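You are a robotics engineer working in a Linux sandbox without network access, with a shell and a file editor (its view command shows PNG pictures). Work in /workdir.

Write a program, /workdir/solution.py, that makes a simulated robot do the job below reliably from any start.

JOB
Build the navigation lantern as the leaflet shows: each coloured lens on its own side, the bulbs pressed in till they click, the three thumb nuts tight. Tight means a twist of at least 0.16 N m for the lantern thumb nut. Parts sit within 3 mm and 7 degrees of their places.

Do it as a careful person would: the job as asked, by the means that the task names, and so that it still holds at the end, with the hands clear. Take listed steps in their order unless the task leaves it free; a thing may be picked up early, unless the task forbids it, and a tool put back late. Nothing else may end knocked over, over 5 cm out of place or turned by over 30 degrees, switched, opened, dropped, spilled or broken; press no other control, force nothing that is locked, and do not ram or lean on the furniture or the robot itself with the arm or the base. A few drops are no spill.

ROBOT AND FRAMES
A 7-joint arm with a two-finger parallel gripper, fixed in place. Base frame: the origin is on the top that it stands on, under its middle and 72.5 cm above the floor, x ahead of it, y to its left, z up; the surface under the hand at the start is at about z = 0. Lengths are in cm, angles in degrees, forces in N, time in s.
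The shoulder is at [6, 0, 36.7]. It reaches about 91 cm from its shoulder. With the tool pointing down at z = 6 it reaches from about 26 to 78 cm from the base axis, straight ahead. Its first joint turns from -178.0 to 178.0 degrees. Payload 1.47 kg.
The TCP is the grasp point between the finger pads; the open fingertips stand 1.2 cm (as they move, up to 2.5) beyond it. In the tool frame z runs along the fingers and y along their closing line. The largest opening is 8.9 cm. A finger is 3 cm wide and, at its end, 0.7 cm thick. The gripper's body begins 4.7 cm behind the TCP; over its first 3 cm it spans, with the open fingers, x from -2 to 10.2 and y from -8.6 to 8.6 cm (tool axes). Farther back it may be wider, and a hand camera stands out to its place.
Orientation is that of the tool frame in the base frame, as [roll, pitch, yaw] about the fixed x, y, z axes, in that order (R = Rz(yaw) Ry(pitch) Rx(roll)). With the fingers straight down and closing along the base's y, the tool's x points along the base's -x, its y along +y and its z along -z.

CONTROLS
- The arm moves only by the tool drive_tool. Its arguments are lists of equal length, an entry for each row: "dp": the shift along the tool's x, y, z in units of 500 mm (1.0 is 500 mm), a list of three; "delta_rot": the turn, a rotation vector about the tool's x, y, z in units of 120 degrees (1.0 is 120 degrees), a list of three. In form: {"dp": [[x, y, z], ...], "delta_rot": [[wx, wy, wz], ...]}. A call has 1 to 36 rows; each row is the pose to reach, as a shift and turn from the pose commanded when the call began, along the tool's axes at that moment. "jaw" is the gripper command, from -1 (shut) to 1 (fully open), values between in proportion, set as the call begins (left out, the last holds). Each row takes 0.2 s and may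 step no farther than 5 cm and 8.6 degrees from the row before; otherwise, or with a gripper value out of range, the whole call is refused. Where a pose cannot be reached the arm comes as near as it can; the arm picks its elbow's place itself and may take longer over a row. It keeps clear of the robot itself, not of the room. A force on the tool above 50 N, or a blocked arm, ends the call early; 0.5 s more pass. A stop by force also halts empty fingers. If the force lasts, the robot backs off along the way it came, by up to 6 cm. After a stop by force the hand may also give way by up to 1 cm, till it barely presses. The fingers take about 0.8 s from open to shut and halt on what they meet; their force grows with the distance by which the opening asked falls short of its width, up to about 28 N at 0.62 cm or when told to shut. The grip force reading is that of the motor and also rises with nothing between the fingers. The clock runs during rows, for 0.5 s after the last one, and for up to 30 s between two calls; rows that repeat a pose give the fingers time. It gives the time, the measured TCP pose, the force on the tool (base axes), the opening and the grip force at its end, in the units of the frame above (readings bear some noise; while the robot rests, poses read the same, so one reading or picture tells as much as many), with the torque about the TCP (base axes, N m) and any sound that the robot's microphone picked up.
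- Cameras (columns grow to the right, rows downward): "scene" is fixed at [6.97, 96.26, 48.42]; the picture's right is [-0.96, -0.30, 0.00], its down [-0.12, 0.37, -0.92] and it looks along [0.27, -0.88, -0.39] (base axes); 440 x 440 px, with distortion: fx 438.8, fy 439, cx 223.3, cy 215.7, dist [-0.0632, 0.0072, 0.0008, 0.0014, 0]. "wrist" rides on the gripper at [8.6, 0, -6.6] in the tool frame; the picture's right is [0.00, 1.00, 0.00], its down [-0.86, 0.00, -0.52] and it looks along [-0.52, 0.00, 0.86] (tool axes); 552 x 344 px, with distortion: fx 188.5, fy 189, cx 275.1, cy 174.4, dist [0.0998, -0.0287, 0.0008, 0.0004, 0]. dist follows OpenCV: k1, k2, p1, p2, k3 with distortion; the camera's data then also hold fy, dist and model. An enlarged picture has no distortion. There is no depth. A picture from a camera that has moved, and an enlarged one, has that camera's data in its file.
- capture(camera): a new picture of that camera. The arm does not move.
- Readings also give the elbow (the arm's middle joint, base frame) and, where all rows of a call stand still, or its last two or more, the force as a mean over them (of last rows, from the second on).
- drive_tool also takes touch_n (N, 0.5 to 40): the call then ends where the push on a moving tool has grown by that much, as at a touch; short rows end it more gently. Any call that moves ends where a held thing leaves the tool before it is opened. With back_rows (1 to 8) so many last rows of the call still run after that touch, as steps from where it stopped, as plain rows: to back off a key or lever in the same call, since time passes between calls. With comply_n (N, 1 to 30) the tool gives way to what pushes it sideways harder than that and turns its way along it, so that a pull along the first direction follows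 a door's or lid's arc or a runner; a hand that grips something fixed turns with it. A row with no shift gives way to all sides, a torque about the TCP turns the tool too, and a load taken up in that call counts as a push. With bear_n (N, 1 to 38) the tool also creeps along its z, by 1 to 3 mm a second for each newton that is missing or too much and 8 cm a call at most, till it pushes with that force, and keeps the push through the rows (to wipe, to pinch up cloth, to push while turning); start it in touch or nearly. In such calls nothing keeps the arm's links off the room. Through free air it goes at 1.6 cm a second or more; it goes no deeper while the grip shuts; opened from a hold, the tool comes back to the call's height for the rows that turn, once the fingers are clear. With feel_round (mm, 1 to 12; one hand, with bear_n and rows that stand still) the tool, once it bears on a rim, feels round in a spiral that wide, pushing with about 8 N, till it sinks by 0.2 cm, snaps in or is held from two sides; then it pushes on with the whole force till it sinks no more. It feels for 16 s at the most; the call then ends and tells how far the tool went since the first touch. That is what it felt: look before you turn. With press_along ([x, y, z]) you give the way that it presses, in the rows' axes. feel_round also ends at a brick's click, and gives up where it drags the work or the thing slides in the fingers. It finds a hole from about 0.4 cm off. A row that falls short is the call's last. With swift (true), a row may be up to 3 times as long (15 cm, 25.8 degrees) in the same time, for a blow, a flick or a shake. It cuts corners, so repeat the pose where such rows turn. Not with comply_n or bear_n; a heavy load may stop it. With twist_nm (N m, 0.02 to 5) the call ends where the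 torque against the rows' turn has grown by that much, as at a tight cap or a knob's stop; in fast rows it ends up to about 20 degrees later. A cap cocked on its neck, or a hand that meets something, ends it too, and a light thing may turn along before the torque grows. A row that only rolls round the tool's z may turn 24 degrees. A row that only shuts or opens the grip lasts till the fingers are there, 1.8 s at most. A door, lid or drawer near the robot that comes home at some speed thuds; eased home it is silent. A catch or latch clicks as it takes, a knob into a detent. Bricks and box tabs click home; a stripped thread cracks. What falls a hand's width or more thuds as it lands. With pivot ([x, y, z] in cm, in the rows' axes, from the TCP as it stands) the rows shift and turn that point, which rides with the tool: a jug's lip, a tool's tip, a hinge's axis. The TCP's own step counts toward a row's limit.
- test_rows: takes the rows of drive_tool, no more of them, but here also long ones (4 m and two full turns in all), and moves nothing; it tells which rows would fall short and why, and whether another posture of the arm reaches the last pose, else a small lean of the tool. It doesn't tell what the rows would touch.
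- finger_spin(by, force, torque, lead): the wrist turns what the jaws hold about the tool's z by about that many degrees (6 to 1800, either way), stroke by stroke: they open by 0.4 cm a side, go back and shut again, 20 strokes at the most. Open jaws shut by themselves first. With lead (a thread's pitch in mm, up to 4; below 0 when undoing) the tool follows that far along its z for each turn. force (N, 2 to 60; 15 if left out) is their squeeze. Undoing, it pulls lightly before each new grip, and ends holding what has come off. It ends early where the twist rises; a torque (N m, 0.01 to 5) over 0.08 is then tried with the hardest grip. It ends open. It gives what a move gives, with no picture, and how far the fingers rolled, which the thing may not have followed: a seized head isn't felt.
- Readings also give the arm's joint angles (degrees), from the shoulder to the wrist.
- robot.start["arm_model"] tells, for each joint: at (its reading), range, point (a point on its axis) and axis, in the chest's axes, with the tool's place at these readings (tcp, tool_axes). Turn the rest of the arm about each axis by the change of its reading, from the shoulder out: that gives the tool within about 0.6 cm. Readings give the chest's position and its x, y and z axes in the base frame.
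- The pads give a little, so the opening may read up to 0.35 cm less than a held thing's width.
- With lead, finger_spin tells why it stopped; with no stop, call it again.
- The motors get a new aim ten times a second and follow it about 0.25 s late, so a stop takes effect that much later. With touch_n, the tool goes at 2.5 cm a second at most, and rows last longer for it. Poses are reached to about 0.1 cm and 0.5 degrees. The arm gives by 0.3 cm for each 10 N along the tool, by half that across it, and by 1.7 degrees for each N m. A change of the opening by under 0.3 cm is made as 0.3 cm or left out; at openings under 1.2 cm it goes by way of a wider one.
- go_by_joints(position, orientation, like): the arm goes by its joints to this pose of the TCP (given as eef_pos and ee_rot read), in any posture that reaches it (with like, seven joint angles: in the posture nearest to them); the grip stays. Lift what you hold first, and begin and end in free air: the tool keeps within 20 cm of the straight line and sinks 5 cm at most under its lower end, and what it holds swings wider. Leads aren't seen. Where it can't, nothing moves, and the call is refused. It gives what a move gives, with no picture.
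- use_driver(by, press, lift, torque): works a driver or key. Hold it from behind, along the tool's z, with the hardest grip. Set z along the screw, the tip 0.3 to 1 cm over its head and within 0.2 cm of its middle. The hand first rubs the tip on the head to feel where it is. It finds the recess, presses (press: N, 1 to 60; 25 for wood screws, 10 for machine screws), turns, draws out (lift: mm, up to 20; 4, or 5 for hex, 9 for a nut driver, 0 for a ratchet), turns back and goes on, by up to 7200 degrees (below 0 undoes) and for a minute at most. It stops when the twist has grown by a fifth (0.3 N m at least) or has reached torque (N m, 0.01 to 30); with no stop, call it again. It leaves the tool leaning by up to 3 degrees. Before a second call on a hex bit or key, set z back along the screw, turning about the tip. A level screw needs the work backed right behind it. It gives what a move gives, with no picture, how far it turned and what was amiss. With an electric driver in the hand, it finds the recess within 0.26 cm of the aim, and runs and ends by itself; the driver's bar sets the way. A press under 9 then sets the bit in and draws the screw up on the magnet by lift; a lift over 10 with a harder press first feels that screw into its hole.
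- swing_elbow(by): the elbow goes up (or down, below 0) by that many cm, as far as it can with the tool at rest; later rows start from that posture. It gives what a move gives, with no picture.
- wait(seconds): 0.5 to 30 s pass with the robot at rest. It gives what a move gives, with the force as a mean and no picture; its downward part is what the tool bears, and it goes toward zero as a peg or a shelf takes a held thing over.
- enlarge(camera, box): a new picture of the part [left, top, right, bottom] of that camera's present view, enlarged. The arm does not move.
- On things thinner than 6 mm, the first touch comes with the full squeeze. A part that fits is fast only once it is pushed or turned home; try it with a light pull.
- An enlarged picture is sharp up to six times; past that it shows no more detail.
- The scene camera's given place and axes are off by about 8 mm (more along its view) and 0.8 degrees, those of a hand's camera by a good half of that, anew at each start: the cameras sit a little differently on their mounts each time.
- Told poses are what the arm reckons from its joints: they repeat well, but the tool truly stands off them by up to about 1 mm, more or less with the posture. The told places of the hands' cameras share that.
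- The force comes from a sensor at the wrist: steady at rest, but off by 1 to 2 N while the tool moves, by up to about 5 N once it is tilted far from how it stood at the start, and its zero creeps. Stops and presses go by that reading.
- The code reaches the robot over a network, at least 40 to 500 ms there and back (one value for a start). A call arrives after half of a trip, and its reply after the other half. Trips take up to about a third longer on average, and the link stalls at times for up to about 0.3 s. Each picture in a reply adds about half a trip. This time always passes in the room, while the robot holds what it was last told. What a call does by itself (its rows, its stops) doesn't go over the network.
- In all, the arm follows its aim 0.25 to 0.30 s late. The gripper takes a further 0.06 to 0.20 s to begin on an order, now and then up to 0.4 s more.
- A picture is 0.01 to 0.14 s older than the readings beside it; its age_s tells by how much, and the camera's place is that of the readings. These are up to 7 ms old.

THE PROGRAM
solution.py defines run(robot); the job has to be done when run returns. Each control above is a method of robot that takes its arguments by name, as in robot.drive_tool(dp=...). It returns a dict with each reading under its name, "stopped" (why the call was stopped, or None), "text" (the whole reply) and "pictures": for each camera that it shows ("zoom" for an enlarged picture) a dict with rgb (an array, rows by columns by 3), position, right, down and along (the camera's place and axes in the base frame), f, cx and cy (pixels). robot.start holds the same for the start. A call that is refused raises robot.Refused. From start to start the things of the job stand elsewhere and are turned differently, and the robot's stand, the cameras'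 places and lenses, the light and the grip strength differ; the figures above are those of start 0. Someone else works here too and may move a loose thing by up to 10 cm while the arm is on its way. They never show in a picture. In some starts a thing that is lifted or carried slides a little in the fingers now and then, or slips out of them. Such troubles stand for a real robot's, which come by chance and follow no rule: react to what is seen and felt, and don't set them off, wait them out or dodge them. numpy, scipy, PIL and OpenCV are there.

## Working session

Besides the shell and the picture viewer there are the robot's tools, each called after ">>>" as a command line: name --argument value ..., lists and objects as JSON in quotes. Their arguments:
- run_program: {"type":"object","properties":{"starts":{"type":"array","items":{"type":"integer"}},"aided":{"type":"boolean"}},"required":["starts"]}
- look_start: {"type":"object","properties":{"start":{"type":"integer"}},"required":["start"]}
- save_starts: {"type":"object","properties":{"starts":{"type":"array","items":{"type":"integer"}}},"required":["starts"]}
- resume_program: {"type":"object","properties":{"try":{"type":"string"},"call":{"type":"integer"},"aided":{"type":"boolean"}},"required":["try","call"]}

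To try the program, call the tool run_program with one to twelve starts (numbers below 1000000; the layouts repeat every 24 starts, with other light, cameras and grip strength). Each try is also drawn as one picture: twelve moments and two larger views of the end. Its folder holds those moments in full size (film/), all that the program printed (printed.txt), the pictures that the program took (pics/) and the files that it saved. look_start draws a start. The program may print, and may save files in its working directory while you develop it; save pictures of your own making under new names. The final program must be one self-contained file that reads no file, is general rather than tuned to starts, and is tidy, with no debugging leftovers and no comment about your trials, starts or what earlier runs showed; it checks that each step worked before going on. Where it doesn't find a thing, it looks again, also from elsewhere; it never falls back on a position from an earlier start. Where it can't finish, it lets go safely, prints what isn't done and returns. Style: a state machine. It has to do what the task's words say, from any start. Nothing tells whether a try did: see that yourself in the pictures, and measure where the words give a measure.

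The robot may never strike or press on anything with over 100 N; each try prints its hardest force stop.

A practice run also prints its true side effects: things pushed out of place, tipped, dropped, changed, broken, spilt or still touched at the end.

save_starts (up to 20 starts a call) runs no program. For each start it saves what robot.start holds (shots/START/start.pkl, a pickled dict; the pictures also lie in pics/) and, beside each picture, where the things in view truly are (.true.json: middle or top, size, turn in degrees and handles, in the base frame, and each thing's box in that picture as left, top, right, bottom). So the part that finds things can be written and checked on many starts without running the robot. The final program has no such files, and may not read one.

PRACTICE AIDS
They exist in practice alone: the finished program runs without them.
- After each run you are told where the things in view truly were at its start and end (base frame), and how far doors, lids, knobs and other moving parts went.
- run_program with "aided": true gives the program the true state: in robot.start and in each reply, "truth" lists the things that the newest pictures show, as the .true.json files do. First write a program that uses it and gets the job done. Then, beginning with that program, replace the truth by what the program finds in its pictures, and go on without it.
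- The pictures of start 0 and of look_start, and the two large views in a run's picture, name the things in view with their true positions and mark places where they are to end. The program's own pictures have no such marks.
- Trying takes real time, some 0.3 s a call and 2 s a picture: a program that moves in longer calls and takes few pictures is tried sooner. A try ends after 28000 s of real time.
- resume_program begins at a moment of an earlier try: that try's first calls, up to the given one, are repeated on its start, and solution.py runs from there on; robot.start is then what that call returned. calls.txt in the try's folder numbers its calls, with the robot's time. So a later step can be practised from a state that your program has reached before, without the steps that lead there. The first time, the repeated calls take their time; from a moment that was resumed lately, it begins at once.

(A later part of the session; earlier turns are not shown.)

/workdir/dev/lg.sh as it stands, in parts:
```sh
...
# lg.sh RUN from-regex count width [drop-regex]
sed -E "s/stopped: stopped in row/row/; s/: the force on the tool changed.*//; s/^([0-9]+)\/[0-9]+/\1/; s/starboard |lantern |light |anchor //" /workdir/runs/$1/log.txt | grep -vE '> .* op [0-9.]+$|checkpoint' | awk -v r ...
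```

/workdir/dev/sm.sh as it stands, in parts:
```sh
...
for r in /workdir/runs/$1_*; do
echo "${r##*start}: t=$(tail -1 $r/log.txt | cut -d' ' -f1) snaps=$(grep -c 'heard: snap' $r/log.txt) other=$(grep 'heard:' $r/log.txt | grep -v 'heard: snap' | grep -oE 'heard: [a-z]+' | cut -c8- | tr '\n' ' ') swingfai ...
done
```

```bash
cd /workdir; cat src/k_hand.py; cat dev/debug.py; cat dev/ed.py dev/rs.py dev/rp.py
```

```text
# ----------------------------------------------------------------------------------------------------------- hand

IN_HAND, BY_THE_WALL = (0.1, 0.1, 0.15, 1, 3, 1), (0.05, 0.06, 0.05, 0.6, 0.7, 0.7)
SLIDES = [rigid((x, 0, z), (0, lean, 0)) for x in (0, -0.4, 0.4) for z in (0, -0.4, 0.4, 0.8)
          for lean in (0, -12, 12, -25, 25)]


class Hand:
    """Takes parts up and puts them down."""

    def __init__(self, mover):
        self.mover, self.arm, self.camera = mover, mover.arm, mover.camera

    def picture_of(self, shape, pose):
        return self.camera.shoot(apply(pose, shape.middle), 1.15 * shape.radius + 1.2)

    def reach_for(self, thing, grasp, grip):
        """Brings the open fingers down round a part, after a last look at it."""
        self.arm.jaw(jaw_room(grip))
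        self.mover.travel(lifted(thing.pose @ grasp, APPROACH))
        picture, obstacles = self.picture_of(thing.shape, thing.pose), self.mover.obstacles(thing)
        pose = fit(thing.shape, thing.pose, [picture], (0.2, 0.2, 0.03, 0.3, 0.3, 0.5), 0.25, obstacles=obstacles)
        score, moved = support(thing.shape, pose, [picture], obstacles), unlikeness(thing.shape, pose, thing.pose)
        DEBUG.note('last look', thing.shape, pose, [picture], score, (pose - thing.pose)[:3, 3])  # DEBUG
        if score < 0.35 or moved > 0.4:
            raise Setback(f'the {thing.shape.name} is not where it was')
        thing.pose = pose
        self.arm.drive([lifted(pose @ grasp, APPROACH - 0.5), pose @ grasp], touch_n=5)
        if gap(self.arm.aim, pose @ grasp)[0] > 0.25:
            raise Setback(f'the fingers did not get down to the {thing.shape.name}')
        if grip.depth == SHALLOW:
            self.arm.drive([lifted(self.arm.aim, -0.5)], step=0.12, touch_n=2)
            self.arm.drive([lifted(self.arm.aim, 0.12)])

    def pick(self, thing, move):
        self.reach_for(thing, move.grasp, move.grip)
        self.arm.jaw(squeeze(move.grip))
        taken = inv(self.arm.aim) @ thing.pose
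        self.mover.held = Held(thing, taken, move.grip, taken)
        DEBUG.say('closed', self.arm.opening, move.grip.width, 'lean', leaning(self.arm.aim))  # DEBUG
        self.feel()
        if not self.arm.drive([lifted(self.arm.aim, APPROACH)], step=1.5):
            raise Setback(f'the {thing.shape.name} did not come up')

    def holds(self):
        return bool(self.mover.held) and self.arm.opening > squeeze(self.mover.held.grip) + 0.13

    def feel(self):
        if not self.holds():
            raise Setback(f'the {self.mover.held.thing.shape.name} is not in the fingers')

    def measure(self):
        """Fits the held part's pose in the fingers to a picture, and tells if it has slid."""
        self.feel()
        thing, _, grip, taken = self.mover.held
        shape, obstacles = thing.shape, self.mover.obstacles()
        picture = self.picture_of(shape, self.arm.pose @ taken)
        tool = self.arm.pose
        if obstacles.hides(apply(tool @ taken, shape.cloud[::9]), picture.eye).mean() > 0.25:
            return False
        pads = tool @ shift(z=tip_reach(grip.width) - grip.depth)
        own = inv(pads) @ tool @ taken
        edge_on = grip.width < 1
        poses = [fit(shape, tool @ taken, [picture], BY_THE_WALL if edge_on else IN_HAND, 0.2, pads)]
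        poses += [fit(shape, pads @ slide @ own, [picture], IN_HAND, 0.2, pads)
                  for slide in (SLIDES[:1] if shape is SCREEN and edge_on else SLIDES)]
        scores = [support(shape, pose, [picture], obstacles) - 0.1 * min(1, unlikeness(shape, pose, tool @ taken))
                  for pose in poses]
        best = int(np.argmax(scores)) if max(scores) > scores[0] + 0.05 else 0
        DEBUG.note('in hand', shape, poses[best], [picture], scores[0], max(scores), best, (inv(pads) @ poses[best] @ inv(own))[:3, 3], turn_of(inv(pads) @ poses[best] @ inv(own)))  # DEBUG
        if scores[best] < 0.3:
            raise Setback(f'the {shape.name} cannot be made out in the fingers')
        thing.pose, seen = poses[best], inv(tool) @ poses[best]
        slid = unlikeness(shape, seen, taken) > 0.3
        self.mover.held = Held(thing, seen, grip, seen if slid else taken)
        return slid

    def lower(self, goal, height, force):
        """Takes the held part to so high over the goal, or till it touches; tells how high over the goal it is."""
        held = self.mover.held
        self.arm.drive([shift(z=height) @ goal @ inv(held.pose)], step=0.5, touch_n=force)
        self.feel()
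        held.thing.pose = self.arm.pose @ held.pose
        DEBUG.say('lower to', height, 'with', force, 'at', held.thing.pose[2, 3] - goal[2, 3], self.arm.force)  # DEBUG
        return held.thing.pose[2, 3] - goal[2, 3]

    def release(self, rise):
        """Opens the fingers and takes them up and away."""
        self.arm.jaw(max(jaw_room(self.mover.held.grip), self.arm.opening + 0.85))
        self.mover.held = None
        self.withdraw(rise)

    def withdraw(self, rise):
        self.arm.drive([lifted(self.arm.aim, rise)], step=2)


class DEBUG:
    import pickle, time
    count, trace, clock, t0, quiet = 0, [], 0, time.time(), False

    @classmethod
    def number(c):
        c.count += 1
        return c.count - 1

    @classmethod
    def fmt(c, v):
        if isinstance(v, np.ndarray) and v.shape == (4, 4):
            return '(%.2f %.2f %.2f|h%.1f t%.1f)' % (*v[:3, 3], bearing(v[:3, 0]), angle_between(v[:3, 2], UP))
        if isinstance(v, np.ndarray):
            return '[' + ' '.join('%.3g' % (round(x, 2) + 0) for x in v.ravel()) + ']'
        return '%.2f' % v if isinstance(v, float) else str(v)

    @classmethod
    def say(c, *a):
        if not c.quiet:
            with open('log.txt', 'a') as f:
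                f.write('%d/%d ' % (c.clock, c.time.time() - c.t0) + ' '.join(map(c.fmt, a)) + '\n')

    @classmethod
    def note(c, label, shape, pose, pictures, *a):
        if c.quiet:
            return
        c.say('#%d' % len(c.trace), label, shape.name, pose, *a)
        c.trace.append((label, shape.name, pose, [(p.number, p.told, p.f, p.centre, p.tool, p.opening) for p in pictures], pictures[0].camera.correction))
        c.pickle.dump(c.trace, open('trace.pkl', 'wb'))

    @classmethod
    def reply(c, r):
        c.clock = r.get('clock', c.clock)
        known = ('clock', 'eef_pos', 'ee_rot', 'ft_force', 'wrist_torque', 'opening', 'gripper_force', 'joint angles', 'elbow', 'chest', 'mean force', 'picture', 'text', 'arm_model', 'truth', 'joints allow')
        odd = [(k + ": " + str(v))[:(140 if "reach" in k else 60)] for k, v in r.items() if not k.startswith(known) and v is not None]
        if odd:
            c.say('   >', np.array(r['eef_pos']), 'F', np.array(r['ft_force']), 'op', r['opening'], *odd)

    points, RESUME, EARLY, CAP = [], None, False, 5400

    @classmethod
    def watch(c):
        if c.time.time() - c.t0 > c.CAP:
            raise Stuck('real time cap')

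    @classmethod
    def checkpoint(c, b, why):
        m = b.mover; ts = m.things; ix = lambda t: ts.index(t) if t in ts else None
        c.points.append(dict(why=why, clock=c.clock, things=[(t.shape.name, t.pose) for t in ts], seated=[ix(t) for t in b.seated], thing=ix(b.thing),
                             cast=m.camera.cast, mounts=list(m.camera.mounts), mount=m.camera.mount, correction=m.camera.correction, aim=b.arm.aim, opening=b.arm.opening, joints=b.arm.joints,
                             held=m.held and (ix(m.held.thing), m.held.pose, tuple(m.held.grip)), last_seen=list(b.last_seen)))
        c.say('checkpoint', len(c.points) - 1)
        c.pickle.dump(c.points, open('points.pkl', 'wb'))

    @classmethod
    def restore(c, b, p):
        by = {v.name: v for v in globals().values() if isinstance(v, Shape)}
        m = b.mover; m.things[:] = [Thing(by[n], pose) for n, pose in p['things']]
        b.seated = [m.things[i] for i in p['seated']]; b.thing = None if p['thing'] is None else m.things[p['thing']]
        m.camera.mounts, m.camera.mount, m.camera.correction = p['mounts'], p['mount'], p['correction']
        b.arm.aim, b.last_seen, b.surveyed, m.camera.cast = p['aim'], p['last_seen'], True, p.get('cast', (0, 0))

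    @classmethod
    def resume(c, b):
        if c.RESUME:
            c.restore(b, c.pickle.loads(c.RESUME))
            return State.CHOOSE
def sub(f,a,b):
    f='/workdir/src/'+[n for n in __import__('os').listdir('/workdir/src') if n.startswith(f)][0]
    s=open(f).read(); assert s.count(a)==1,(f,a,s.count(a)); open(f,'w').write(s.replace(a,b))
"""rs.py RUN checkpoint: builds a solution.py that resumes there, prints the call number"""
import sys,glob,pickle,re,os
d=glob.glob(f'/workdir/runs/{sys.argv[1]}')[0]; p=pickle.load(open(d+'/points.pkl','rb'))[int(sys.argv[2])]
os.system('/workdir/dev/mk.sh d')
open('/workdir/solution.py','a').write(f'\nDEBUG.RESUME={pickle.dumps(p)!r}\n')
print(p['why'],p['clock'],len(p['seated']))
for l in open(d+'/calls.txt'):
    m=re.findall(r'[\d.]+',l)
    if len(m)>1 and abs(float(m[1])-p['clock'])<1.5: print(l.strip()[:100])
from off import *
import pickle
class R:
    class Refused(Exception): pass
def builder(run,k):
    d=glob.glob(f'/workdir/runs/{run}')[0]; s=int(d.split('start')[-1])
    r=R(); r.start=pickle.load(open(f'/workdir/shots/{s%24}/start.pkl','rb'))
    b=Builder(r); p=pickle.load(open(d+'/points.pkl','rb'))[k]; DEBUG.restore(b,p)
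    b.arm.pose=b.arm.aim; b.arm.joints=p['joints']; b.arm.opening=p['opening']
    if p['held']: i,pose,g=p['held']; b.mover.held=Held(b.mover.things[i],pose,Grip(*g),pose)
    return b
```

```bash
cd /workdir; grep -nE 'SETBACK|heard' runs/032_start49/log.txt | cut -c1-150 | head -70
```

```text
63:121/295 SETBACK the sockets are not where they were
78:143/343 SETBACK the sockets are not where they were
93:165/388 SETBACK the sockets are not where they were
108:186/432 SETBACK the sockets are not where they were
123:208/480 SETBACK the sockets are not where they were
138:229/527 SETBACK the sockets are not where they were
153:249/573 SETBACK the sockets are not where they were
168:270/615 SETBACK the sockets are not where they were
183:290/658 SETBACK the sockets are not where they were
198:313/708 SETBACK the sockets are not where they were
213:335/758 SETBACK the sockets are not where they were
228:357/807 SETBACK the sockets are not where they were
243:378/851 SETBACK the sockets are not where they were
269:420/931    > [40.3 -21.8 9.42] F [-6.2 4.4 21.9] op 0.00 heard: snap
331:544/1144    > [36.2 -24.7 9.44] F [-5.4 5.7 23.7] op 0.00 heard: snap
380:633/1292    > [40.9 -26.5 9.44] F [-7.1 5.2 31.1] op 0.00 heard: snap
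655:1099/2115    > [38.9 -24.3 14.4] F [-5 4.3 21.6] op 0.00 heard: snap
741:1230/2320    > [40.1 -61.3 19.5] F [0.1 0.8 1.5] op 1.40 stopped: stopped in row 3: the held thing left the tool; the heard: thud stopped in row 3
742:1230/2321 SETBACK the arm was stopped on its way
745:1233/2323    > [40.1 -61.3 24] F [0.6 1 0.7] op 1.40 heard: thud
772:1292/2406 SETBACK the thumb nut did not come up
900:1510/2738 SETBACK the thumb nut did not come up
936:1554/2819 SETBACK the thumb nut does not sit right
966:1584/2871 SETBACK the thumb nut does not sit right
994:1616/2916 SETBACK the thumb nut does not sit right
1010:1632/2933 SETBACK the thumb nut does not sit right
1022:1642/2944 SETBACK the thumb nut does not sit right
1050:1671/2987 SETBACK the thumb nut does not sit right
1065:1686/3003 SETBACK the thumb nut does not sit right
1094:1718/3053 SETBACK the thumb nut does not sit right
1122:1753/3104 SETBACK the thumb nut does not sit right
1137:1768/3122 SETBACK the thumb nut does not sit right
1149:1779/3134 SETBACK the thumb nut does not sit right
1177:1809/3181 SETBACK the thumb nut does not sit right
1208:1845/3240 SETBACK the thumb nut does not sit right
1237:1874/3291 SETBACK the thumb nut does not sit right
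1265:1905/3343 SETBACK the thumb nut does not sit right
```

```bash
cd /workdir; cat src/h_scout.py | sed -n 1,150p
```

```text
# ---------------------------------------------------------------------------------------------------------- scout

STOCK = {DECK: 1, TOP: 1, RED_LENS: 1, GREEN_LENS: 1, BULB: 4, NUT: 3, ROUND_LENS: 1, WHITE_LENS: 1, SCREEN: 3}
CALIBRATION_VIEWS = [(32, 0, (20, 0)), (20, 25, (32, 0)), (22, 30, (0, 30)), (44, 30, (30, 0)), (22, 30, (0, -30)),
                     (19, 10, (15, 0)), (26, 42, (20, 0))]
# Casts and paper as the logarithms of red over green, and of green over blue.
COLOUR_CASTS, PAPER = [(0, 0), (-0.045, -0.02), (0.045, 0.025), (-0.045, 0.025), (0.045, -0.02)], (0, 0.042)
FARTHEST = 86.0
ANYWAY = (1, 1, 1, 10, 10, 10)
LEVEL = (1, 1, 0.03, 0, 0, 5)
SNUG = (0.04, 0.04, 0.04, 0.5, 0.5, 0.5)


class Scout:
    """Finds the things, and keeps their poses up to date."""

    def __init__(self, mover):
        self.mover, self.arm, self.camera, self.things = mover, mover.arm, mover.camera, mover.things
        self.surveys = self.searches = 0

    def all(self, *shapes):
        return [thing for thing in self.things if thing.shape in shapes]

    def missing(self):
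        return [shape for shape, count in STOCK.items() if len(self.all(shape)) < count]

    def overview(self, azimuths):
        """Wide pictures from high above the table."""
        pictures = []
        for azimuth in azimuths:
            pose = self.mover.perch(azimuth)
            if not self.arm.settle(pose, self.arm.chain.postures(pose)[0][0]):
                self.mover.travel(pose)
            pictures.append(self.camera.shoot(apply(pose @ self.camera.mount, 40 * UP), 100))
        return pictures

    def survey(self):
        """Finds the leaflet and the base, calibrates the camera, then finds both boards and looks them over."""
        self.arm.drive([shift(z=max(0.0, 40 - self.arm.aim[2, 3])) @ self.arm.aim])
        self.things.clear()
        aside = (0, 12, -12, 6, -6)[self.surveys % 5]
        self.surveys += 1
        pictures, further = self.overview(np.array([-50, 0, 50]) + aside), np.array([90, 25, -25, -90]) + aside
        for shape in (LEAFLET, BASE, LENS_BOARD, LENS_BOARD):
            while not (self.find_leaflet(pictures) if shape is LEAFLET else self.find_scenery(shape, pictures)):
                if len(pictures) > len(further):
                    raise Setback('no sight of the ' + shape.name)
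                pictures += self.overview(further)
            if shape is BASE:
                self.calibrate(self.things[-1])
        parts, lenses = self.tell_boards_apart(pictures)
        self.find_scenery(BRUSH, pictures)
        for thing in self.all(LEAFLET):
            thing.pose = fit(thing.shape, thing.pose, pictures, LEVEL, 1.0)
        self.search(lenses.middle, [TOP, RED_LENS, GREEN_LENS, ROUND_LENS, WHITE_LENS])
        self.search(parts.middle, [DECK, BULB, NUT, SCREEN])

    def find_leaflet(self, pictures):
        """Looks for the leaflet as it would seem with several colour casts, and takes the true one from its paper."""
        for self.camera.cast in COLOUR_CASTS:
            if self.find_scenery(LEAFLET, pictures):
                sheet = self.things[-1].cloud[::7]
                colours = np.concatenate([picture.sample(picture.project(sheet)[0][None])[0, picture.shows(sheet)]
                                          for picture in pictures])
                paper = colours[colours[:, 1] >= np.median(colours[:, 1])]
                self.camera.cast = np.median(-np.diff(paper), 0) - PAPER
                DEBUG.say('cast', self.camera.cast * 100)  # DEBUG
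                return True
        return False

    def find_scenery(self, shape, pictures):
        """Looks for a large thing that stands on the table, and tells if it was there."""
        found = [locate(shape, spot, [picture] + [other for other in pictures if other is not picture], None)
                 for picture in pictures for spot in likeliest(patches(shape, picture, self.things), 2)]
        found = [(score, pose) for score, pose in found
                 if score and all(gap(pose, other.pose)[0] > 10 for other in self.things)]
        score, pose = max(found, key=lambda item: item[0], default=(0, None))
        DEBUG.note('scenery', shape, pose, pictures, score)  # DEBUG
        if score > (0.45 if shape is LENS_BOARD else 0.35):
            self.things.append(Thing(shape, pose))
            return True
        return False

    def tell_boards_apart(self, pictures):
        """The parts board, which is the one with the cups, and the lens board, which faces the same way."""
        options = [(board, board.pose @ spin(angle)) for board in self.all(LENS_BOARD) for angle in (0, 180)]
        scores = [support(CUP_RINGS, fit(CUP_RINGS, pose, pictures, (0.3, 0.3, 0.03, 0, 0, 1), 0.3), pictures)
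                  for _, pose in options]
        DEBUG.say('cups', *scores)  # DEBUG
        if max(scores) < sorted(scores)[-2] + 0.12:
            raise Setback('no sight of the cups on the parts board')
        parts, pose = options[np.argmax(scores)]
        parts.shape, parts.pose = PARTS_BOARD, pose
        lenses = self.all(LENS_BOARD)[0]
        if parts.pose[:3, 0] @ lenses.pose[:3, 0] < 0:
            lenses.pose = lenses.pose @ spin(180)
        return parts, lenses

    def calibrate(self, base):
        """Fits the camera's place on the hand, with the base's pose, to varied views of the sockets."""
        pictures = []
        for distance, slant, sight in CALIBRATION_VIEWS:
            point = apply(base.pose, SOCKET_TOP * UP)
            self.mover.look_from(point, distance, slant, sight, [seen.eye for seen in pictures[-2:]], [base])
            if not pictures:
                base.pose = locate(BASE, point, [self.camera.shoot(point, 13)], None)[1]
            pictures.append(self.camera.shoot(point, 5))
        results = []
        for guess in [0 * UP, *polar(0.7, range(0, 360, 45)), *polar(1.3, range(0, 360, 45))]:
            self.camera.correction, pose = rigid(guess), rigid(pictures[0].told[:3, :3] @ guess) @ base.pose
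            for reach in (0.8, 0.3, 0.1):
                pose = fit(SOCKETS, shift(z=-pose[2, 3]) @ pose, pictures, (2, 2, 0.05, 0, 0, 5), reach,
                           camera_slack=(0.5, 0.5, 0.5, 0.7, 0.7, 0.7))
            scores = sorted(support(SOCKETS, pose, [picture]) for picture in pictures)
            results.append((scores[1], pose, self.camera.correction))
            if scores[0] > 0.7:
                break
        score, base.pose, self.camera.correction = max(results, key=lambda result: result[0])
        DEBUG.note('calibrated', SOCKETS, base.pose, pictures, score, len(results), self.camera.correction)  # DEBUG
        if score < 0.5:
            self.camera.correction = np.eye(4)
            raise Setback('the views of the base do not agree')

    def search(self, point, shapes, slant=0.0):
        """Looks over the table around the point for missing parts of these shapes."""
        self.mover.look_from(point, 38, slant, ignoring=self.things)
        tiles = [self.camera.shoot(point + [x, y, 1], 14) for x in (-12, 12) for y in (-12, 12)]
        for board in self.all(PARTS_BOARD, LENS_BOARD):
            if norm(board.middle - point) < 12:
                board.pose = fit(board.shape, board.pose, tiles, LEVEL, 1.0)
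        if not self.all(BRUSH):
            self.find_scenery(BRUSH, tiles)
        doubtful = []
        for shape in [shape for shape in STOCK if shape in shapes]:
            known = [thing for thing in self.things if thing.shape not in (PARTS_BOARD, LENS_BOARD)]
            found = [(weight, spot) for tile in tiles for weight, spot in patches(shape, tile, known)
                     if norm((spot - self.arm.chain.shoulder)[:2]) < FARTHEST]
            for spot in self.berths(shape) + likeliest(found, 7):
                if (shape in self.missing() and any(tile.shows(spot) for tile in tiles)
                        and all(norm((other.middle - spot)[:2]) > 1.4 for other in self.all(shape))):
                    score, thing = self.examine(shape, spot)
                    if score > 0.75:
                        self.admit(thing)
                    elif score > 0.5:
                        doubtful.append((score, thing))
        for _, thing in sorted(doubtful, key=lambda item: -item[0]):
            if thing.shape in self.missing() and self.admit(thing):
                self.confirm(thing)
```

```bash
cd /workdir; sed -n '150,273p' src/h_scout.py; sed -n '1,12p;50,78p' runs/032_start49/log.txt | cut -c1-170
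```

```text
                self.confirm(thing)

    def berths(self, shape):
        """The spots on the parts board that are made for the shape."""
        spots = {BULB: CUPS, SCREEN: HOLDERS}.get(shape, [])
        return [apply(self.all(PARTS_BOARD)[0].pose, (x, y, BOARD_TOP + shape.middle[2])) for x, y in spots]

    def examine(self, shape, spot):
        """How well an enlarged picture shows a thing of that shape at the spot, and that thing."""
        picture = self.camera.shoot(spot, 1.3 * shape.radius + 1.5)
        score, pose = locate(shape, spot, [picture], self.mover.obstacles())
        DEBUG.note('examine', shape, pose, [picture], score)  # DEBUG
        return score, score and Thing(shape, shape.standard(pose))

    def admit(self, thing):
        """Adds a thing, unless another is known to be in its place."""
        free = all(norm(other.middle - thing.middle) > 1.2 for other in self.things if not other.shape.slab)
        if free:
            self.things.append(thing)
        return free

    def confirm(self, thing):
        """Keeps a doubtful find only if a close look bears it out."""
        try:
            return self.inspect(thing, 0.6)
        except Setback:
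            self.things.remove(thing)
            return False

    def hunt(self, shape, last_seen):
        """Looks for a missing part: where one was last seen, then all over the table, from ever other sides."""
        boards, lantern = self.all(PARTS_BOARD, LENS_BOARD), self.all(BASE)[0].middle
        points = [board.middle for board in boards[::1 if shape in (DECK, BULB, NUT, SCREEN) else -1]] + [lantern]
        points += [apply(board.pose, (x, y, 0)) for board in boards for x in (16, -16) for y in (-20, 20)]
        count = len(self.all(shape))
        for point in last_seen + points:
            self.searches += 1
            with contextlib.suppress(Setback):
                self.search(point * [1, 1, 0], [other for other in self.missing() if other is not SCREEN] + [shape],
                            (25, 0, 35)[self.searches % 3])
                if len(self.all(shape)) == count and norm((point - lantern)[:2]) < 9:
                    self.search_lantern(shape, lantern)
            if len(self.all(shape)) > count:
                return
        raise Setback('no sight of a ' + shape.name)

    def search_lantern(self, shape, lantern):
        """Looks for a part that has fallen on or into the lantern, at any height where two views agree on it."""
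        pictures = self.views(lantern, 11, (5, 30), self.things, 28)
        found = [(min(a[0], b[0]) - 0.1 * norm(a[1] - b[1]), a[1]) for height in np.arange(1.5, 17, 0.75)
                 for a, b in itertools.product(*[patches(shape, picture, [], height) for picture in pictures])
                 if norm(a[1] - b[1]) < 0.5 + 0.2 * shape.radius and norm((a[1] - lantern)[:2]) < 11]
        found = [locate(shape, spot, pictures, None) for spot in likeliest(found, 14)]
        for score, pose in sorted(found, key=lambda item: -item[0]):
            DEBUG.note('on lantern', shape, pose, pictures, score)  # DEBUG
            if score > 0.35 and all(unlikeness(shape, pose, other.pose) > 1.5 for other in self.all(shape)):
                self.things.append(Thing(shape, pose))
                if self.confirm(self.things[-1]):
                    return

    def follow(self, base, riders):
        """Looks whether the base has been moved, and if so moves it in the mind, with the parts that ride on it."""
        point = base.pose[:3, 3]
        pictures = self.views(point, 22, (0, 25), self.things, 36)
        known = support(PLATE, fit(PLATE, base.pose, pictures, SNUG, 0.1), pictures)
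        score, pose = locate(PLATE, point, pictures, None, 11)
        DEBUG.note('follow', PLATE, pose, pictures, score, known)  # DEBUG
        if score > max(known + 0.1, 0.4):
            pose = min((pose, pose @ spin(180)), key=lambda other: gap(other, base.pose)[1])
            change = shift(z=-pose[2, 3]) @ pose @ inv(base.pose)
            for thing in [base] + riders:
                thing.pose = change @ thing.pose

    def views(self, point, radius, slants, ignoring, distance=25):
        """Close pictures of a place from different sides."""
        pictures = []
        sight = (0, 0) if self.mover.held else (20, 0)
        for slant in slants:
            self.mover.look_from(point, distance, slant, sight, [picture.eye for picture in pictures], ignoring)
            pictures.append(self.camera.shoot(point, radius))
        return pictures

    def inspect(self, thing, enough=0.45, trust=0.0):
        """Measures a part from two sides; forgets it if it is not there.

        With trust, another pose than the known one must be borne out better by so much.
        """
        shape = thing.shape
        pictures = self.views(thing.middle, 1.2 * shape.radius + 1.5, (15, 30), [thing])
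        obstacles = self.mover.obstacles(thing)
        poses = [locate(shape, thing.middle, pictures, obstacles)[1], thing.pose]
        poses = [fit(shape, pose, pictures, ANYWAY, 0.15, obstacles=obstacles) for pose in poses if pose is not None]
        poses += [fit(shape, thing.pose, pictures, SNUG, 0.08, obstacles=obstacles)] if trust else []
        scores = np.array([min(support(shape, pose, [picture], obstacles) for picture in pictures) for pose in poses])
        scores[-1] += trust
        scores[[obstacles.swallows(apply(pose, shape.cloud)) for pose in poses]] = 0
        score, pose = scores.max(), poses[scores.argmax()]
        DEBUG.note('inspect', shape, pose, pictures, score, scores)  # DEBUG
        if score < enough:
            self.things.remove(thing)
            return False
        pose = shape.standard(turned_by_holes(shape, pose, pictures) if shape in (DECK, TOP) else pose)
        thing.pose = obstacles.grounded(shape, pose)
        return True


def likeliest(found, count, apart=1.2):
    """The spots of the weightiest patches, but none twice."""
    spots = []
    for _, spot in sorted(found, key=lambda patch: -patch[0]):
        if len(spots) < count and all(norm(spot - other) > apart for other in spots):
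            spots.append(spot)
    return spots


def turned_by_holes(shape, pose, pictures):
    """The pose of a disc with its holes where the pictures show them."""
    holes = Shape('holes', [shape.cloud], [shape.edges[(shape.edges[:, 2] == 0.5) & (shape.edges[:, 12] > 0)]],
                  shape.paint)
    poses = [pose for _, pose in scan(holes, [pose @ spin(angle) for angle in range(360)], pictures[0], 0.15, 0)[:30:3]]
    poses = [fit(holes, pose, pictures, (0, 0, 0, 0, 0, 3), 0.2, frame=pose) for pose in poses]
    pose = max(poses, key=lambda pose: support(holes, pose, pictures))
    DEBUG.note('holes', shape, pose, pictures, support(holes, pose, pictures))  # DEBUG
    return fit(shape, pose, pictures, ANYWAY, 0.08)
0/0 == SURVEY 0
8/16 #0 scenery leaflet (50.75 -25.84 -0.09|h1.1 t0.0) 0.53
8/16 cast [0.13 1.07]
8/20 #1 scenery lantern base (39.44 -24.03 -0.12|h7.4 t0.0) 0.61
16/26 swing True True 39 off 0 [9 -33 0 151 -4 38 9]
18/28 swing True True 41 off 1 [-33 -32 0 162 -8 30 19]
21/32 swing True True 47 off 2 [-38 5 0 139 0 37 67]
25/37 swing True True 29 off 2 [-35 -21 0 168 0 33 55]
29/41 swing True True 69 off 0 [-35 14 0 95 0 72 -4]
31/44 swing True True 48 off 5 [-20 -1 0 143 2 48 8]
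33/47 swing True True 40 off 3 [-37 -16 0 170 -23 7 31]
39/53 swing True True 66 off 0 [-34 24 0 103 -2 73 -4]
92/242 == PICK 0
100/250 swing True True 216 off 2 [-51 26 0 125 107 31 -141]
101/252 #31 last look bulb (48.43 -39.35 0.63|h170.6 t67.9) 0.86 [-0.01 0 0]
105/256 closed 1.56 1.60 lean 47.91
106/259 == CARRY 0
106/262 #32 in hand bulb (48.41 -39.38 5.18|h170.7 t67.6) 0.77 0.77 0 [0.06 0 -0.06] [-0.7 -0.16 0.31]
114/274 swing True True 121 off 0 [-22 -2 0 139 -28 47 -70]
114/275 == SEAT 0
114/278 #33 in hand bulb (40.30 -21.80 16.51|h-113.0 t0.5) 0.79 0.80 0 [0.07 -0.01 -0.06] [-0.31 0.02 0.17]
114/281 #34 sight sockets (38.94 -24.28 -0.04|h7.3 t0.0) 0.91 [-0.02 0.01 0] [0 0 0.02]
121/291 lower to 1.85 with 4 at 1.81 [0.3 0.2 0.5]
121/293 #35 in hand bulb (40.20 -21.81 5.23|h-112.4 t0.1) 0.83 0.83 0 [0.05 0 -0.04] [-0.29 -0.18 0.14]
121/295 #36 sight sockets (38.97 -24.29 -0.04|h7.3 t0.0) 0.33 [0.01 0 0] [0 0 0]
121/295 SETBACK the sockets are not where they were
121/295 checkpoint 1
121/295 == RECOVER 0
129/307 swing True True 42 off 2 [-42 -25 0 147 0 58 -27]
131/313 swing True True 29 off 1 [-14 5 0 117 -26 76 -48]
131/318 #37 follow plate (38.84 -24.28 -0.01|h7.0 t0.0) 0.79 0.79
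131/318 == CARRY 0
131/322 #38 in hand bulb (42.46 -20.90 26.14|h-135.0 t9.9) 0.81 0.81 0 [0.05 0.01 -0.05] [-0.19 0.05 0.09]
136/327 swing True True 31 off 2 [-22 0 0 140 -29 44 -67]
136/327 == SEAT 0
136/329 #39 in hand bulb (40.32 -21.81 16.55|h-112.7 t0.6) 0.80 0.81 0 [0.07 0.01 -0.06] [-0.03 -0.04 0.04]
136/331 #40 sight sockets (38.95 -24.30 -0.04|h7.3 t0.0) 0.91 [-0.01 -0.01 0] [0 0 0.03]
143/341 lower to 1.85 with 4 at 1.86 [0 -0.1 0.6]
143/342 #41 in hand bulb (40.26 -21.80 5.28|h-112.8 t0.5) 0.83 0.83 0 [0.04 0.01 -0.04] [-0.13 -0.25 0.07]
143/343 #42 sight sockets (38.94 -24.28 -0.04|h7.3 t0.0) 0.34 [-0.03 0 0] [0 0 0.01]
143/343 SETBACK the sockets are not where they were
```

```bash
cd /workdir; sed -n '725,1025p' runs/032_start49/log.txt | grep -vE '> .* op [0-9.]+$|checkpoint|swing|== ' | sed -E "s/stopped: stopped in row/row/; s/: the force on the tool changed.*//; s/^([0-9]+)\/[0-9]+/\1/; s/starboard |lantern |light |anchor |thumb //" | cut -c1-130 | head -120
```

```text
1204 lower to 0.20 with 3 at 0.19 [0.8 0.9 0.8]
1205    > [44.2 -23.6 16.8] F [1 0.8 1.3] op 2.40 row 1
1205 lower to -0.15 with 3 at 0.04 [1 0.8 1.3]
1208 #260 check nut (44.32 -23.61 13.99|h-142.8 t0.6) 0.92 [0 0 0.04] 0.04
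1216 #261 inspect nut (40.02 -61.29 0.85|h-153.0 t0.2) 0.80 [0.8 0.78]
1223 #262 last look nut (40.10 -61.28 0.90|h-153.0 t0.0) 0.86 [0.07 0.01 0]
1226 closed 2.36 2.35 lean 0.01
1228 #263 in hand nut (40.09 -61.23 5.41|h-153.1 t0.8) 0.91 0.91 0 [-0.03 -0.02 0.02] [-0.06 0.84 -0.01]
1230    > [40.1 -61.3 19.5] F [0.1 0.8 1.5] op 1.40 row 3: the held thing left the tool; the heard: thud stopped in row 3: the hel
1230 SETBACK the arm was stopped on its way
1233    > [40.1 -61.3 24] F [0.6 1 0.7] op 1.40 heard: thud
1237 #264 inspect nut (45.81 -45.72 0.65|h-50.0 t48.6) 0.91 [0.91 0.91]
1252 #265 last look nut (45.83 -45.74 0.62|h0.5 t48.6) 0.92 [0.01 -0.02 0]
1256 closed 2.40 2.35 lean 8.61
1258 #266 in hand nut (45.78 -45.66 4.97|h0.3 t47.1) 0.81 0.81 0 [0.02 -0.03 -0.02] [-0.14 -1.55 0.07]
1267 #267 in hand nut (37.54 -6.76 5.39|h149.8 t0.6) 0.71 0.73 0 [0.03 -0.02 -0.01] [0.16 -1.27 -0.16]
1271    > [37.8 -7.05 4.07] F [0.8 1.1 1.4] op 2.40 row 10
1271 lower to -0.30 with 3 at -0.00 [0.8 1.1 1.4]
1280 #268 inspect nut (37.47 -6.91 0.90|h-115.3 t1.1) 0.87 [0.87 0.87]
1286 #269 last look nut (37.45 -6.89 0.90|h-115.3 t0.0) 0.89 [-0.04 0.01 0]
1290 closed 2.32 2.35 lean 0.01
1292    > [37.4 -6.86 8.31] F [0.9 1.1 1.3] op 1.40 row 3: the held thing left the tool; the stopped in row 3: the held thing left
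1292 SETBACK the nut did not come up
1296 #270 examine nut (39.03 -3.18 0.31|h1.6 t7.9) 0.82
1296 #271 examine nut (21.86 -40.05 1.50|h163.6 t54.0) 0.53
1304 #272 inspect nut (22.15 -40.44 1.89|h-174.0 t67.0) 0.34 [0.34 0.3]
1313 #273 inspect nut (39.24 -3.29 0.55|h-1.7 t4.5) 0.85 [0.85 0.84]
1320 #274 last look nut (39.36 -3.36 0.89|h-1.7 t0.1) 0.81 [0.15 -0.02 -0.01]
1324 closed 2.36 2.35 lean 0.06
1325 #275 in hand nut (39.53 -3.43 5.25|h-1.6 t11.7) 0.79 0.84 3 [-0.01 -0.01 0.14] [-0.14 11.4 -0.02]
1329 #276 in hand nut (36.32 -19.59 16.46|h-37.8 t0.3) 0.78 0.84 3 [-0.01 -0.01 0.14] [-0.1 11.7 -0.01]
1329 #277 sight base (38.96 -24.29 -0.04|h7.3 t0.0) 0.01 [0 0 0] [0 0 0]
1331 lower to 1.70 with 4 at 1.66 [0.8 1 0.6]
1331 #278 in hand nut (36.32 -19.61 15.61|h-37.7 t0.1) 0.78 0.83 3 [-0.03 -0.02 0.14] [-0.16 11.5 -0.01]
1331 #279 sight base (38.96 -24.29 -0.04|h7.3 t0.0) 0.00 [0 0 0] [0 0 0]
1333 lower to 1.40 with 4 at 1.42 [0.8 0.7 0.9]
1334    > [36.6 -19.9 17.9] F [0.9 0.5 1.2] op 2.36 row 3
1334 lower to 0.20 with 3 at 0.93 [0.9 0.5 1.2]
1335 #280 in hand nut (36.11 -19.45 15.59|h-37.7 t10.8) 0.79 0.81 0 [-0.04 -0.01 0.22] [-0.2 1.13 0.02]
1335 #281 sight base (38.96 -24.29 -0.04|h7.3 t0.0) 0.00 [0 0 0] [0 0 0]
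1337 lower to 1.70 with 4 at 1.76 [0.6 1 0.6]
1337 #282 in hand nut (36.29 -19.59 15.69|h-37.8 t0.1) 0.78 0.81 0 [-0.05 -0.02 0.23] [-0.12 0.85 0.02]
1337 #283 sight base (38.96 -24.29 -0.04|h7.3 t0.0) 0.00 [0 0 0] [0 0 0]
1339 lower to 1.40 with 4 at 1.40 [1 0.6 1]
1340 lower to 0.20 with 3 at 0.16 [1 0.7 1.1]
1341 lower to -0.15 with 3 at -0.15 [1 0.8 0.9]
1344 #284 check nut (36.45 -19.71 13.45|h-37.7 t2.1) 0.73 [0.17 -0.11 -0.51] 0.55
1348 #285 inspect nut (36.06 -19.53 13.46|h-36.4 t11.4) 0.62 [0 0.62]
1351 #286 examine nut (54.60 -18.77 1.72|h-126.6 t124.7) 0.53
1361 #287 inspect nut (55.67 -20.42 1.15|h-157.9 t66.4) 0.33 [0.33 0.01]
1365 #288 examine nut (39.31 -47.71 1.20|h1.0 t37.5) 0.34
1365 #289 examine nut (33.29 -46.49 1.58|h-16.9 t51.2) 0.38
1365 #290 examine nut (39.31 -44.23 1.23|h-21.3 t38.7) 0.35
1365 #291 examine nut (20.52 -56.36 2.73|h179.2 t110.5) 0.37
1365 #292 examine nut (40.64 -41.31 1.98|h13.1 t80.7) 0.36
1365 #293 examine nut (22.10 -40.92 1.76|h170.2 t71.9) 0.40
1365 #294 examine nut (40.19 -48.73 2.95|h-23.3 t144.1) 0.37
1375 #295 examine nut (74.36 -1.12 1.96|h23.4 t126.5) 0.50
1383 #296 on thumb nut (44.31 -23.61 13.95|h-7.6 t0.8) 0.89
1383 #297 on thumb nut (36.19 -19.63 12.98|h148.6 t4.5) 0.76
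1388 #298 examine nut (70.80 -45.72 1.83|h17.1 t134.5) 0.35
1388 #299 examine nut (71.12 -40.54 1.19|h86.6 t90.6) 0.41
1388 #300 examine nut (68.75 -55.38 1.85|h-149.0 t135.2) 0.28
1388 #301 examine nut (74.46 -41.14 -0.16|h1.4 t21.7) 0.41
1388 #302 examine nut (72.05 -46.23 0.87|h35.2 t62.7) 0.26
1388 #303 examine nut (75.76 -45.50 1.56|h126.7 t95.9) 0.35
1388 #304 examine nut (76.28 -42.22 1.31|h99.8 t87.3) 0.41
1394 #305 examine nut (22.10 -40.27 1.76|h171.5 t47.5) 0.62
1401 #306 inspect nut (20.68 -40.49 3.12|h-161.3 t113.6) 0.36 [0.36 0.23]
1405 #307 examine nut (-11.54 -66.11 2.07|h-179.3 t142.0) 0.45
1405 #308 examine nut (-25.74 -68.78 1.73|h109.4 t90.4) 0.48
1405 #309 examine nut (-19.94 -72.75 1.31|h-60.1 t88.5) 0.38
1405 #310 examine nut (-15.16 -70.70 1.29|h-47.5 t87.6) 0.36
1405 #311 examine nut (-10.39 -69.28 0.52|h-177.8 t31.1) 0.46
1405 #312 examine nut (-15.45 -65.96 -0.04|h1.1 t1.6) 0.37
1405 #313 examine nut (-26.16 -75.86 0.40|h2.6 t2.7) 0.47
1412 #314 examine nut (-22.41 -54.16 1.15|h-72.1 t87.6) 0.41
1412 #315 examine nut (-11.51 -50.81 2.15|h-179.5 t141.4) 0.46
1412 #316 examine nut (-18.83 -54.65 1.30|h77.0 t88.9) 0.39
1412 #317 examine nut (-12.09 -55.53 1.14|h41.4 t89.0) 0.40
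1412 #318 examine nut (-18.31 -60.31 1.25|h127.9 t87.6) 0.35
1412 #319 examine nut (21.91 -40.20 1.63|h171.1 t61.5) 0.56
1412 #320 examine nut (21.83 -48.21 1.44|h164.7 t63.2) 0.49
1420 #321 inspect nut (19.56 -40.49 1.40|h-169.6 t118.4) 0.00 [0 0]
1424 #322 examine nut (20.60 -39.89 2.92|h163.5 t130.7) 0.57
1429 #323 inspect nut (20.76 -40.39 3.42|h165.4 t123.9) 0.33 [0.32 0.33]
1434 #324 on thumb nut (44.38 -23.49 14.02|h-58.2 t3.9) 0.94
1434 #325 on thumb nut (36.31 -19.61 14.90|h177.1 t178.4) 0.85
1440 #326 inspect nut (36.31 -19.59 14.92|h177.1 t177.8) 0.66 [0 0.66]
1445 #327 inspect nut (36.33 -19.58 14.94|h15.6 t176.6) 0.66 [0 0.66]
1463 #328 last look nut (36.27 -19.68 14.93|h43.9 t176.6) 0.95 [-0.05 -0.11 -0.01]
1467 closed 2.32 2.35 lean 56.62
1468 #329 in hand nut (36.32 -19.59 19.41|h44.0 t178.8) 0.83 0.86 0 [-0.03 -0.02 0.07] [-0.02 -4.69 0]
1482 #330 in hand nut (36.65 -6.94 6.84|h-179.5 t104.4) 0.84 0.85 0 [-0.01 -0.01 0.08] [0 -4.01 -0.04]
1485 lower to 0.00 with 3 at 0.05 [1.1 0.6 0.4]
1494 #331 inspect nut (36.30 -5.96 2.14|h87.9 t89.9) 0.83 [0.83 0.39]
1504 #332 last look nut (36.26 -5.95 2.09|h1.6 t89.8) 0.91 [-0.04 0.01 0]
1508 closed 2.40 2.35 lean 9.83
1510    > [38.6 -5.9 8.28] F [1.6 1 0.5] op 1.36 row 3: the held thing left the tool; the stopped in row 3: the held thing left th
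1510 SETBACK the nut did not come up
1515 #333 examine nut (31.90 -5.23 0.88|h0.1 t10.3) 0.85
1520 #334 inspect nut (31.59 -5.09 0.59|h170.4 t5.8) 0.86 [0.85 0.86]
1525 #335 last look nut (31.79 -4.97 0.96|h-143.7 t5.8) 0.85 [0.19 0.12 -0.02]
1529 closed 2.32 2.35 lean 4.15
1531 #336 in hand nut (31.74 -5.00 5.27|h-143.7 t2.6) 0.77 0.78 0 [-0.05 -0.02 0.25] [0.13 -3.41 -0.05]
1535 #337 in hand nut (37.56 -29.42 16.54|h142.3 t0.5) 0.76 0.78 0 [-0.06 -0.01 0.26] [0.11 -3.24 -0.05]
1535 #338 sight base (38.91 -24.19 -0.04|h7.3 t0.0) 0.35 [-0.05 0.1 0] [0 0 0.05]
1538 lower to 1.70 with 4 at 1.67 [1.1 1.1 0.6]
1538 #339 in hand nut (37.56 -29.52 15.60|h142.3 t0.2) 0.76 0.78 0 [-0.07 -0.02 0.27] [0.01 -3.27 -0.05]
1538 #340 in hand nut (37.47 -29.42 15.52|h142.3 t2.2) 0.81 0.81 0 [-0.07 0 0.09] [0.16 -1.97 -0.05]
1540 #341 in hand nut (37.56 -29.51 16.49|h142.3 t0.4) 0.81 0.81 0 [-0.06 0 0.08] [0.04 -1.67 -0.03]
1540 #342 sight base (38.93 -24.18 -0.04|h7.3 t0.0) 0.35 [-0.03 0.11 0] [0 0 0.06]
1542 lower to 1.70 with 4 at 1.74 [1.3 1 0.4]
1542 #343 in hand nut (37.51 -29.52 15.69|h142.3 t0.2) 0.81 0.81 0 [-0.06 0 0.08] [0.15 -1.77 -0.05]
1542 #344 sight base (38.93 -24.19 -0.04|h7.3 t0.0) 0.35 [-0.03 0.1 0] [0 0 0.04]
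1544 lower to 1.40 with 4 at 1.40 [0.8 1.2 -0.1]
1545 lower to 0.20 with 3 at 0.19 [1.9 0.5 0.4]
1546 lower to -0.15 with 3 at -0.11 [1.2 0.7 0.6]
1549 #345 check nut (37.70 -29.60 13.42|h142.3 t3.3) 0.75 [0.16 -0.1 -0.54] 0.57
1554 #346 inspect nut (37.68 -29.38 13.04|h143.6 t8.2) 0.78 [0 0.78]
```

```bash
cd /workdir; grep -n "NUT" src/c_shapes.py src/d_world.py src/f_fit.py src/i_plan.py | head -30; cat dev/ov.py; cat src/f_fit.py | sed -n '60,168p'
```

```text
src/c_shapes.py:12:DECK_SEAT, DECK_TOP, TOP_SEAT, NUT_SEAT, ROD_TOP = 7.9, 8.4, 12.9, 13.4, 15.0
src/c_shapes.py:256:NUT = Shape(
src/i_plan.py:107:        if thing.shape is NUT:
src/i_plan.py:119:            rests = thing.shape.rests[1:2] + [pitch(105)] * (thing.shape is NUT)
src/i_plan.py:149:                   for drop in ((0, 0.3, 0.8) if shape is NUT else (0,)) if np.isfinite(cost)]
"""ov.py RUN notes... : overlays; add r for raw"""
import sys; sys.path.insert(0,'/workdir/dev')
from off import *
import json
BY={v.name:v for v in list(globals().values()) if isinstance(v,Shape)}
def trace(run):
    d=glob.glob(f'/workdir/runs/{run}*')[0] if not os.path.isdir(f'/workdir/runs/{run}') else f'/workdir/runs/{run}'
    return d,pickle.load(open(d+'/trace.pkl','rb')),sorted(glob.glob(d+'/pics/*_zoom.png'),key=lambda f:int(os.path.basename(f).split('_')[0]))
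def note(tr,k):
    d,t,files=tr; label,name,pose,pics,corr=t[k][:5]; cam=Cam(); cam.correction=corr; out=[]
    for n,told,f,c,tool,op in pics:
        rgb=cv2.imread(files[n])[...,::-1].copy()
        p=Picture(dict(rgb=rgb,f=f,cx=c[0],cy=c[1],position=told[:3,3],right=told[:3,0],down=told[:3,1],along=told[:3,2]),cam,tool,op); p.rgb=rgb; out.append(p)
    return label,BY[name],pose,out
if __name__=='__main__':
    tr=trace(sys.argv[1]); ims=[]
    for a in sys.argv[2:]:
        label,shape,pose,pics=note(tr,int(a.rstrip('r')))
        for p in pics[:2]:
            im=draw(p,[(shape,pose)] if pose is not None and 'r' not in a else [],1)
            if pose is not None and 'r' not in a:
                for x,y in outline(shape.edges,pose,p).pixels: cv2.circle(im,(int(round(x*8)),int(round(y*8))),9,(255,0,255),-1,cv2.LINE_AA,3)
            h,w=im.shape[:2]; im=im[:, max(0,(w-h)//2-20):(w+h)//2+20]
            im=cv2.resize(im,(round(im.shape[1]*330/h),330),interpolation=cv2.INTER_AREA); c=np.zeros((330,370,3),np.uint8); c[:,:min(370,im.shape[1])]=im[:,:370]
            cv2.putText(c,f'{a} {label}',(3,14),0,0.5,(255,255,0),1,cv2.LINE_AA); ims.append(c)
    cols=min(4,len(ims))
    while len(ims)%cols: ims.append(0*ims[0])
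    cv2.imwrite('/workdir/pics/v.png',np.vstack([np.hstack(ims[i:i+cols]) for i in range(0,len(ims),cols)])[...,::-1])

def fit(shape, pose, pictures, slack, reach=0.4, frame=None, obstacles=None, camera_slack=(0,) * 6):
    """The pose that lays the shape's edges best on those in the pictures.

    The slack tells how far the pose may be off, along and about the axes of the frame (by default the room's axes
    at the shape's middle). With a camera slack, the camera's correction is fitted as well.
    """
    frame = rigid(apply(pose, shape.middle)) if frame is None else frame
    camera, slack = pictures[0].camera, np.concatenate([slack, camera_slack])
    free, own, correction = np.flatnonzero(slack), inv(frame) @ pose, camera.correction

    def poses(change):
        return frame @ rigid(change[:3], change[3:6]) @ own, correction @ rigid(change[6:9], change[9:])

    def shifts(change):
        at, corrected = poses(change)
        return np.concatenate([((picture.project(apply(at, seen.points), picture.told @ corrected)[0] - seen.pixels)
                                * seen.normals).sum(1) for picture, seen in views])

    change = np.zeros(12)
    for width in np.geomspace(reach, 0.04, 2 + max(0, round(2 * math.log(reach / 0.04)))):
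        views = [(picture, outline(shape.edges, pose, picture, obstacles)) for picture in pictures]
        views = [(picture, seen) for picture, seen in views if len(seen.points)]
        if not views:
            break
        offsets, strengths = map(np.concatenate, zip(*[crossings(*view, 2.5 * width) for view in views]))
        scale = np.concatenate([seen.scale for _, seen in views])
        slope = np.stack([shifts(change + 0.01 * np.eye(12)[i]) * 100 for i in free], 1)
        spread_px, step = np.maximum(width * scale, 1.0)[:, None], np.zeros(len(free))
        for _ in range(4):
            belief = strengths * np.exp(-0.5 * ((offsets - (slope @ step)[:, None]) / spread_px) ** 2)
            belief /= belief.sum(1, keepdims=True) + 0.1
            weight = 1 / (np.maximum(0.05 * scale, 1.0) ** 2 + spread_px[:, 0] ** 2)
            step = np.linalg.solve(
                slope.T @ (slope * (weight * belief.sum(1))[:, None]) + np.diag(slack[free] ** -2.0),
                slope.T @ (weight * (belief * offsets).sum(1)) - change[free] / slack[free] ** 2)
        change[free] += step
        pose, camera.correction = poses(change)
    return pose


def scan(shape, poses, picture, grain, span):
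    """Slides each pose over a level grid, span to either side; gives (score, pose) at the best place of each."""
    ticks = np.arange(-round(span / grain), round(span / grain) + 1) * grain
    grid = np.stack([*np.meshgrid(ticks, ticks), np.zeros((len(ticks),) * 2)], -1).reshape(-1, 3)
    found, blurred = [], None
    for pose in poses:
        seen = outline(shape.edges, pose, picture)
        if len(seen.points) < max(10, 0.4 * seen.facing):
            continue
        some = np.linspace(0, len(seen.points) - 1, min(len(seen.points), 90)).astype(int)
        width = max(0.75 * grain * seen.scale.mean(), 1.0)
        blurred = cv2.GaussianBlur(picture.log, None, 0.5 * width) if blurred is None else blurred
        pixels = picture.project(apply(pose, seen.points[some])[:, None] + grid)[0]
        across = width * seen.normals[some, None]
        steps = contrast(picture.sample(pixels - across, blurred) - picture.sample(pixels + across, blurred),
                         seen.tints[some])
        scores = (steps / (abs(steps) + 0.3)).mean(0)
        found.append((scores.max(), rigid(grid[scores.argmax()]) @ pose))
    return sorted(found, key=lambda item: -item[0])


def patches(shape, picture, known, height=None):
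    """Where the picture shows patches of the shape's paint and size beside the known things: (weight, spot)."""
    paint, cell = shape.paint, min(shape.paint.size / 5, 0.5)
    colours = cv2.GaussianBlur(picture.log, None, 0.7)
    green = colours[..., 1:2]
    ratios = -np.diff(colours) - np.float32(picture.camera.cast) * (green < OVEREXPOSED)
    painted = cv2.inRange(np.dstack([ratios, green]), paint.low, paint.high)
    for cloud in [STAND] + [thing.cloud for thing in known]:
        pixels, depth = picture.project(cloud[::3])
        if depth.min() > 1:
            cv2.fillConvexPoly(painted, cv2.convexHull(pixels.round().astype(np.int32)), 0)
    corners = np.clip(picture.on_level(picture.size * CORNERS[:4, 1:], 0.0), *WORKSPACE)
    xs, ys = [np.arange(low, high + cell, cell) for low, high in zip(corners.min(0)[:2], corners.max(0))]
    spots = np.stack(np.broadcast_arrays(xs, ys[:, None], height or paint.height), -1)
    seen = cv2.remap(painted, picture.project(spots)[0].astype(np.float32), None, cv2.INTER_LINEAR) / np.float32(255)
    size = paint.size / cell
    heap = cv2.GaussianBlur(seen, None, 0.6 * size, borderType=cv2.BORDER_CONSTANT)
    heap -= 0.7 * cv2.GaussianBlur(seen, None, 1.5 * size, borderType=cv2.BORDER_CONSTANT)
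    tops = (heap == cv2.dilate(heap, np.ones((int(size) * 2 + 1,) * 2))) & (heap > paint.least)
    return [patch for patch, shown in zip(zip(heap[tops], spots[tops]), picture.shows(spots[tops])) if shown]


def locate(shape, spot, pictures, obstacles, span=None):
    """The likeliest pose of the shape near the spot, whichever way it lies, and the support for it.

    A part lies on the floor of the obstacles; without them, at the spot's height.
    """
    grain, scenery = max(0.2, shape.radius / 22), not shape.grips
    step = math.degrees(1.6 * grain / shape.radius)
    tried = []
    for rest in shape.rests:
        level = obstacles.floor(spot) if obstacles else spot[2] - np.ptp(apply(rest, shape.cloud)[:, 2]) / 2
        foot = spot * [1, 1, 0] + (0 if scenery else level) * UP
        angles = [0] if shape.round and abs(rest[2, 2]) > 0.99 else np.arange(0, 360, step)
        poses, limit = [shape.lying(spin(angle) @ rest, foot) for angle in angles], len(tried) + 4
        for _, pose in scan(shape, poses, pictures[0], grain, span or 0.6 + 0.4 * shape.radius):
            if len(tried) < limit and all(unlikeness(shape, pose, other) > 4 * grain for other in tried[limit - 4:]):
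                tried.append(pose)
    slack = (2, 2, 0.05, 0, 0, 5) if scenery else (1, 1, 1, 15, 15, 15) if len(pictures) > 1 else (1, 1, 0.4, 6, 6, 10)
    poses = [fit(shape, pose, pictures, slack, 2.5 * grain) for pose in tried]
    return max([(support(shape, pose, pictures), pose) for pose in poses], key=lambda item: item[0], default=(0, None))


def unlikeness(shape, a, b):
    """How far the shape's farthest point lies from where it would be in the other pose."""
    ends = np.outer([shape.cloud[:, 2].min(), shape.cloud[:, 2].max()], UP) if shape.round else shape.cloud[::23]
    return min(norm(apply(a @ turn, ends) - apply(b, ends), axis=1).max() for turn in shape.alike)
```

```bash
cd /workdir; OMP_NUM_THREADS=1 python3 dev/ov.py 032_start49 268 273 275 334 336 346 2>&1 | tail -3
```

```text
(no output)
```

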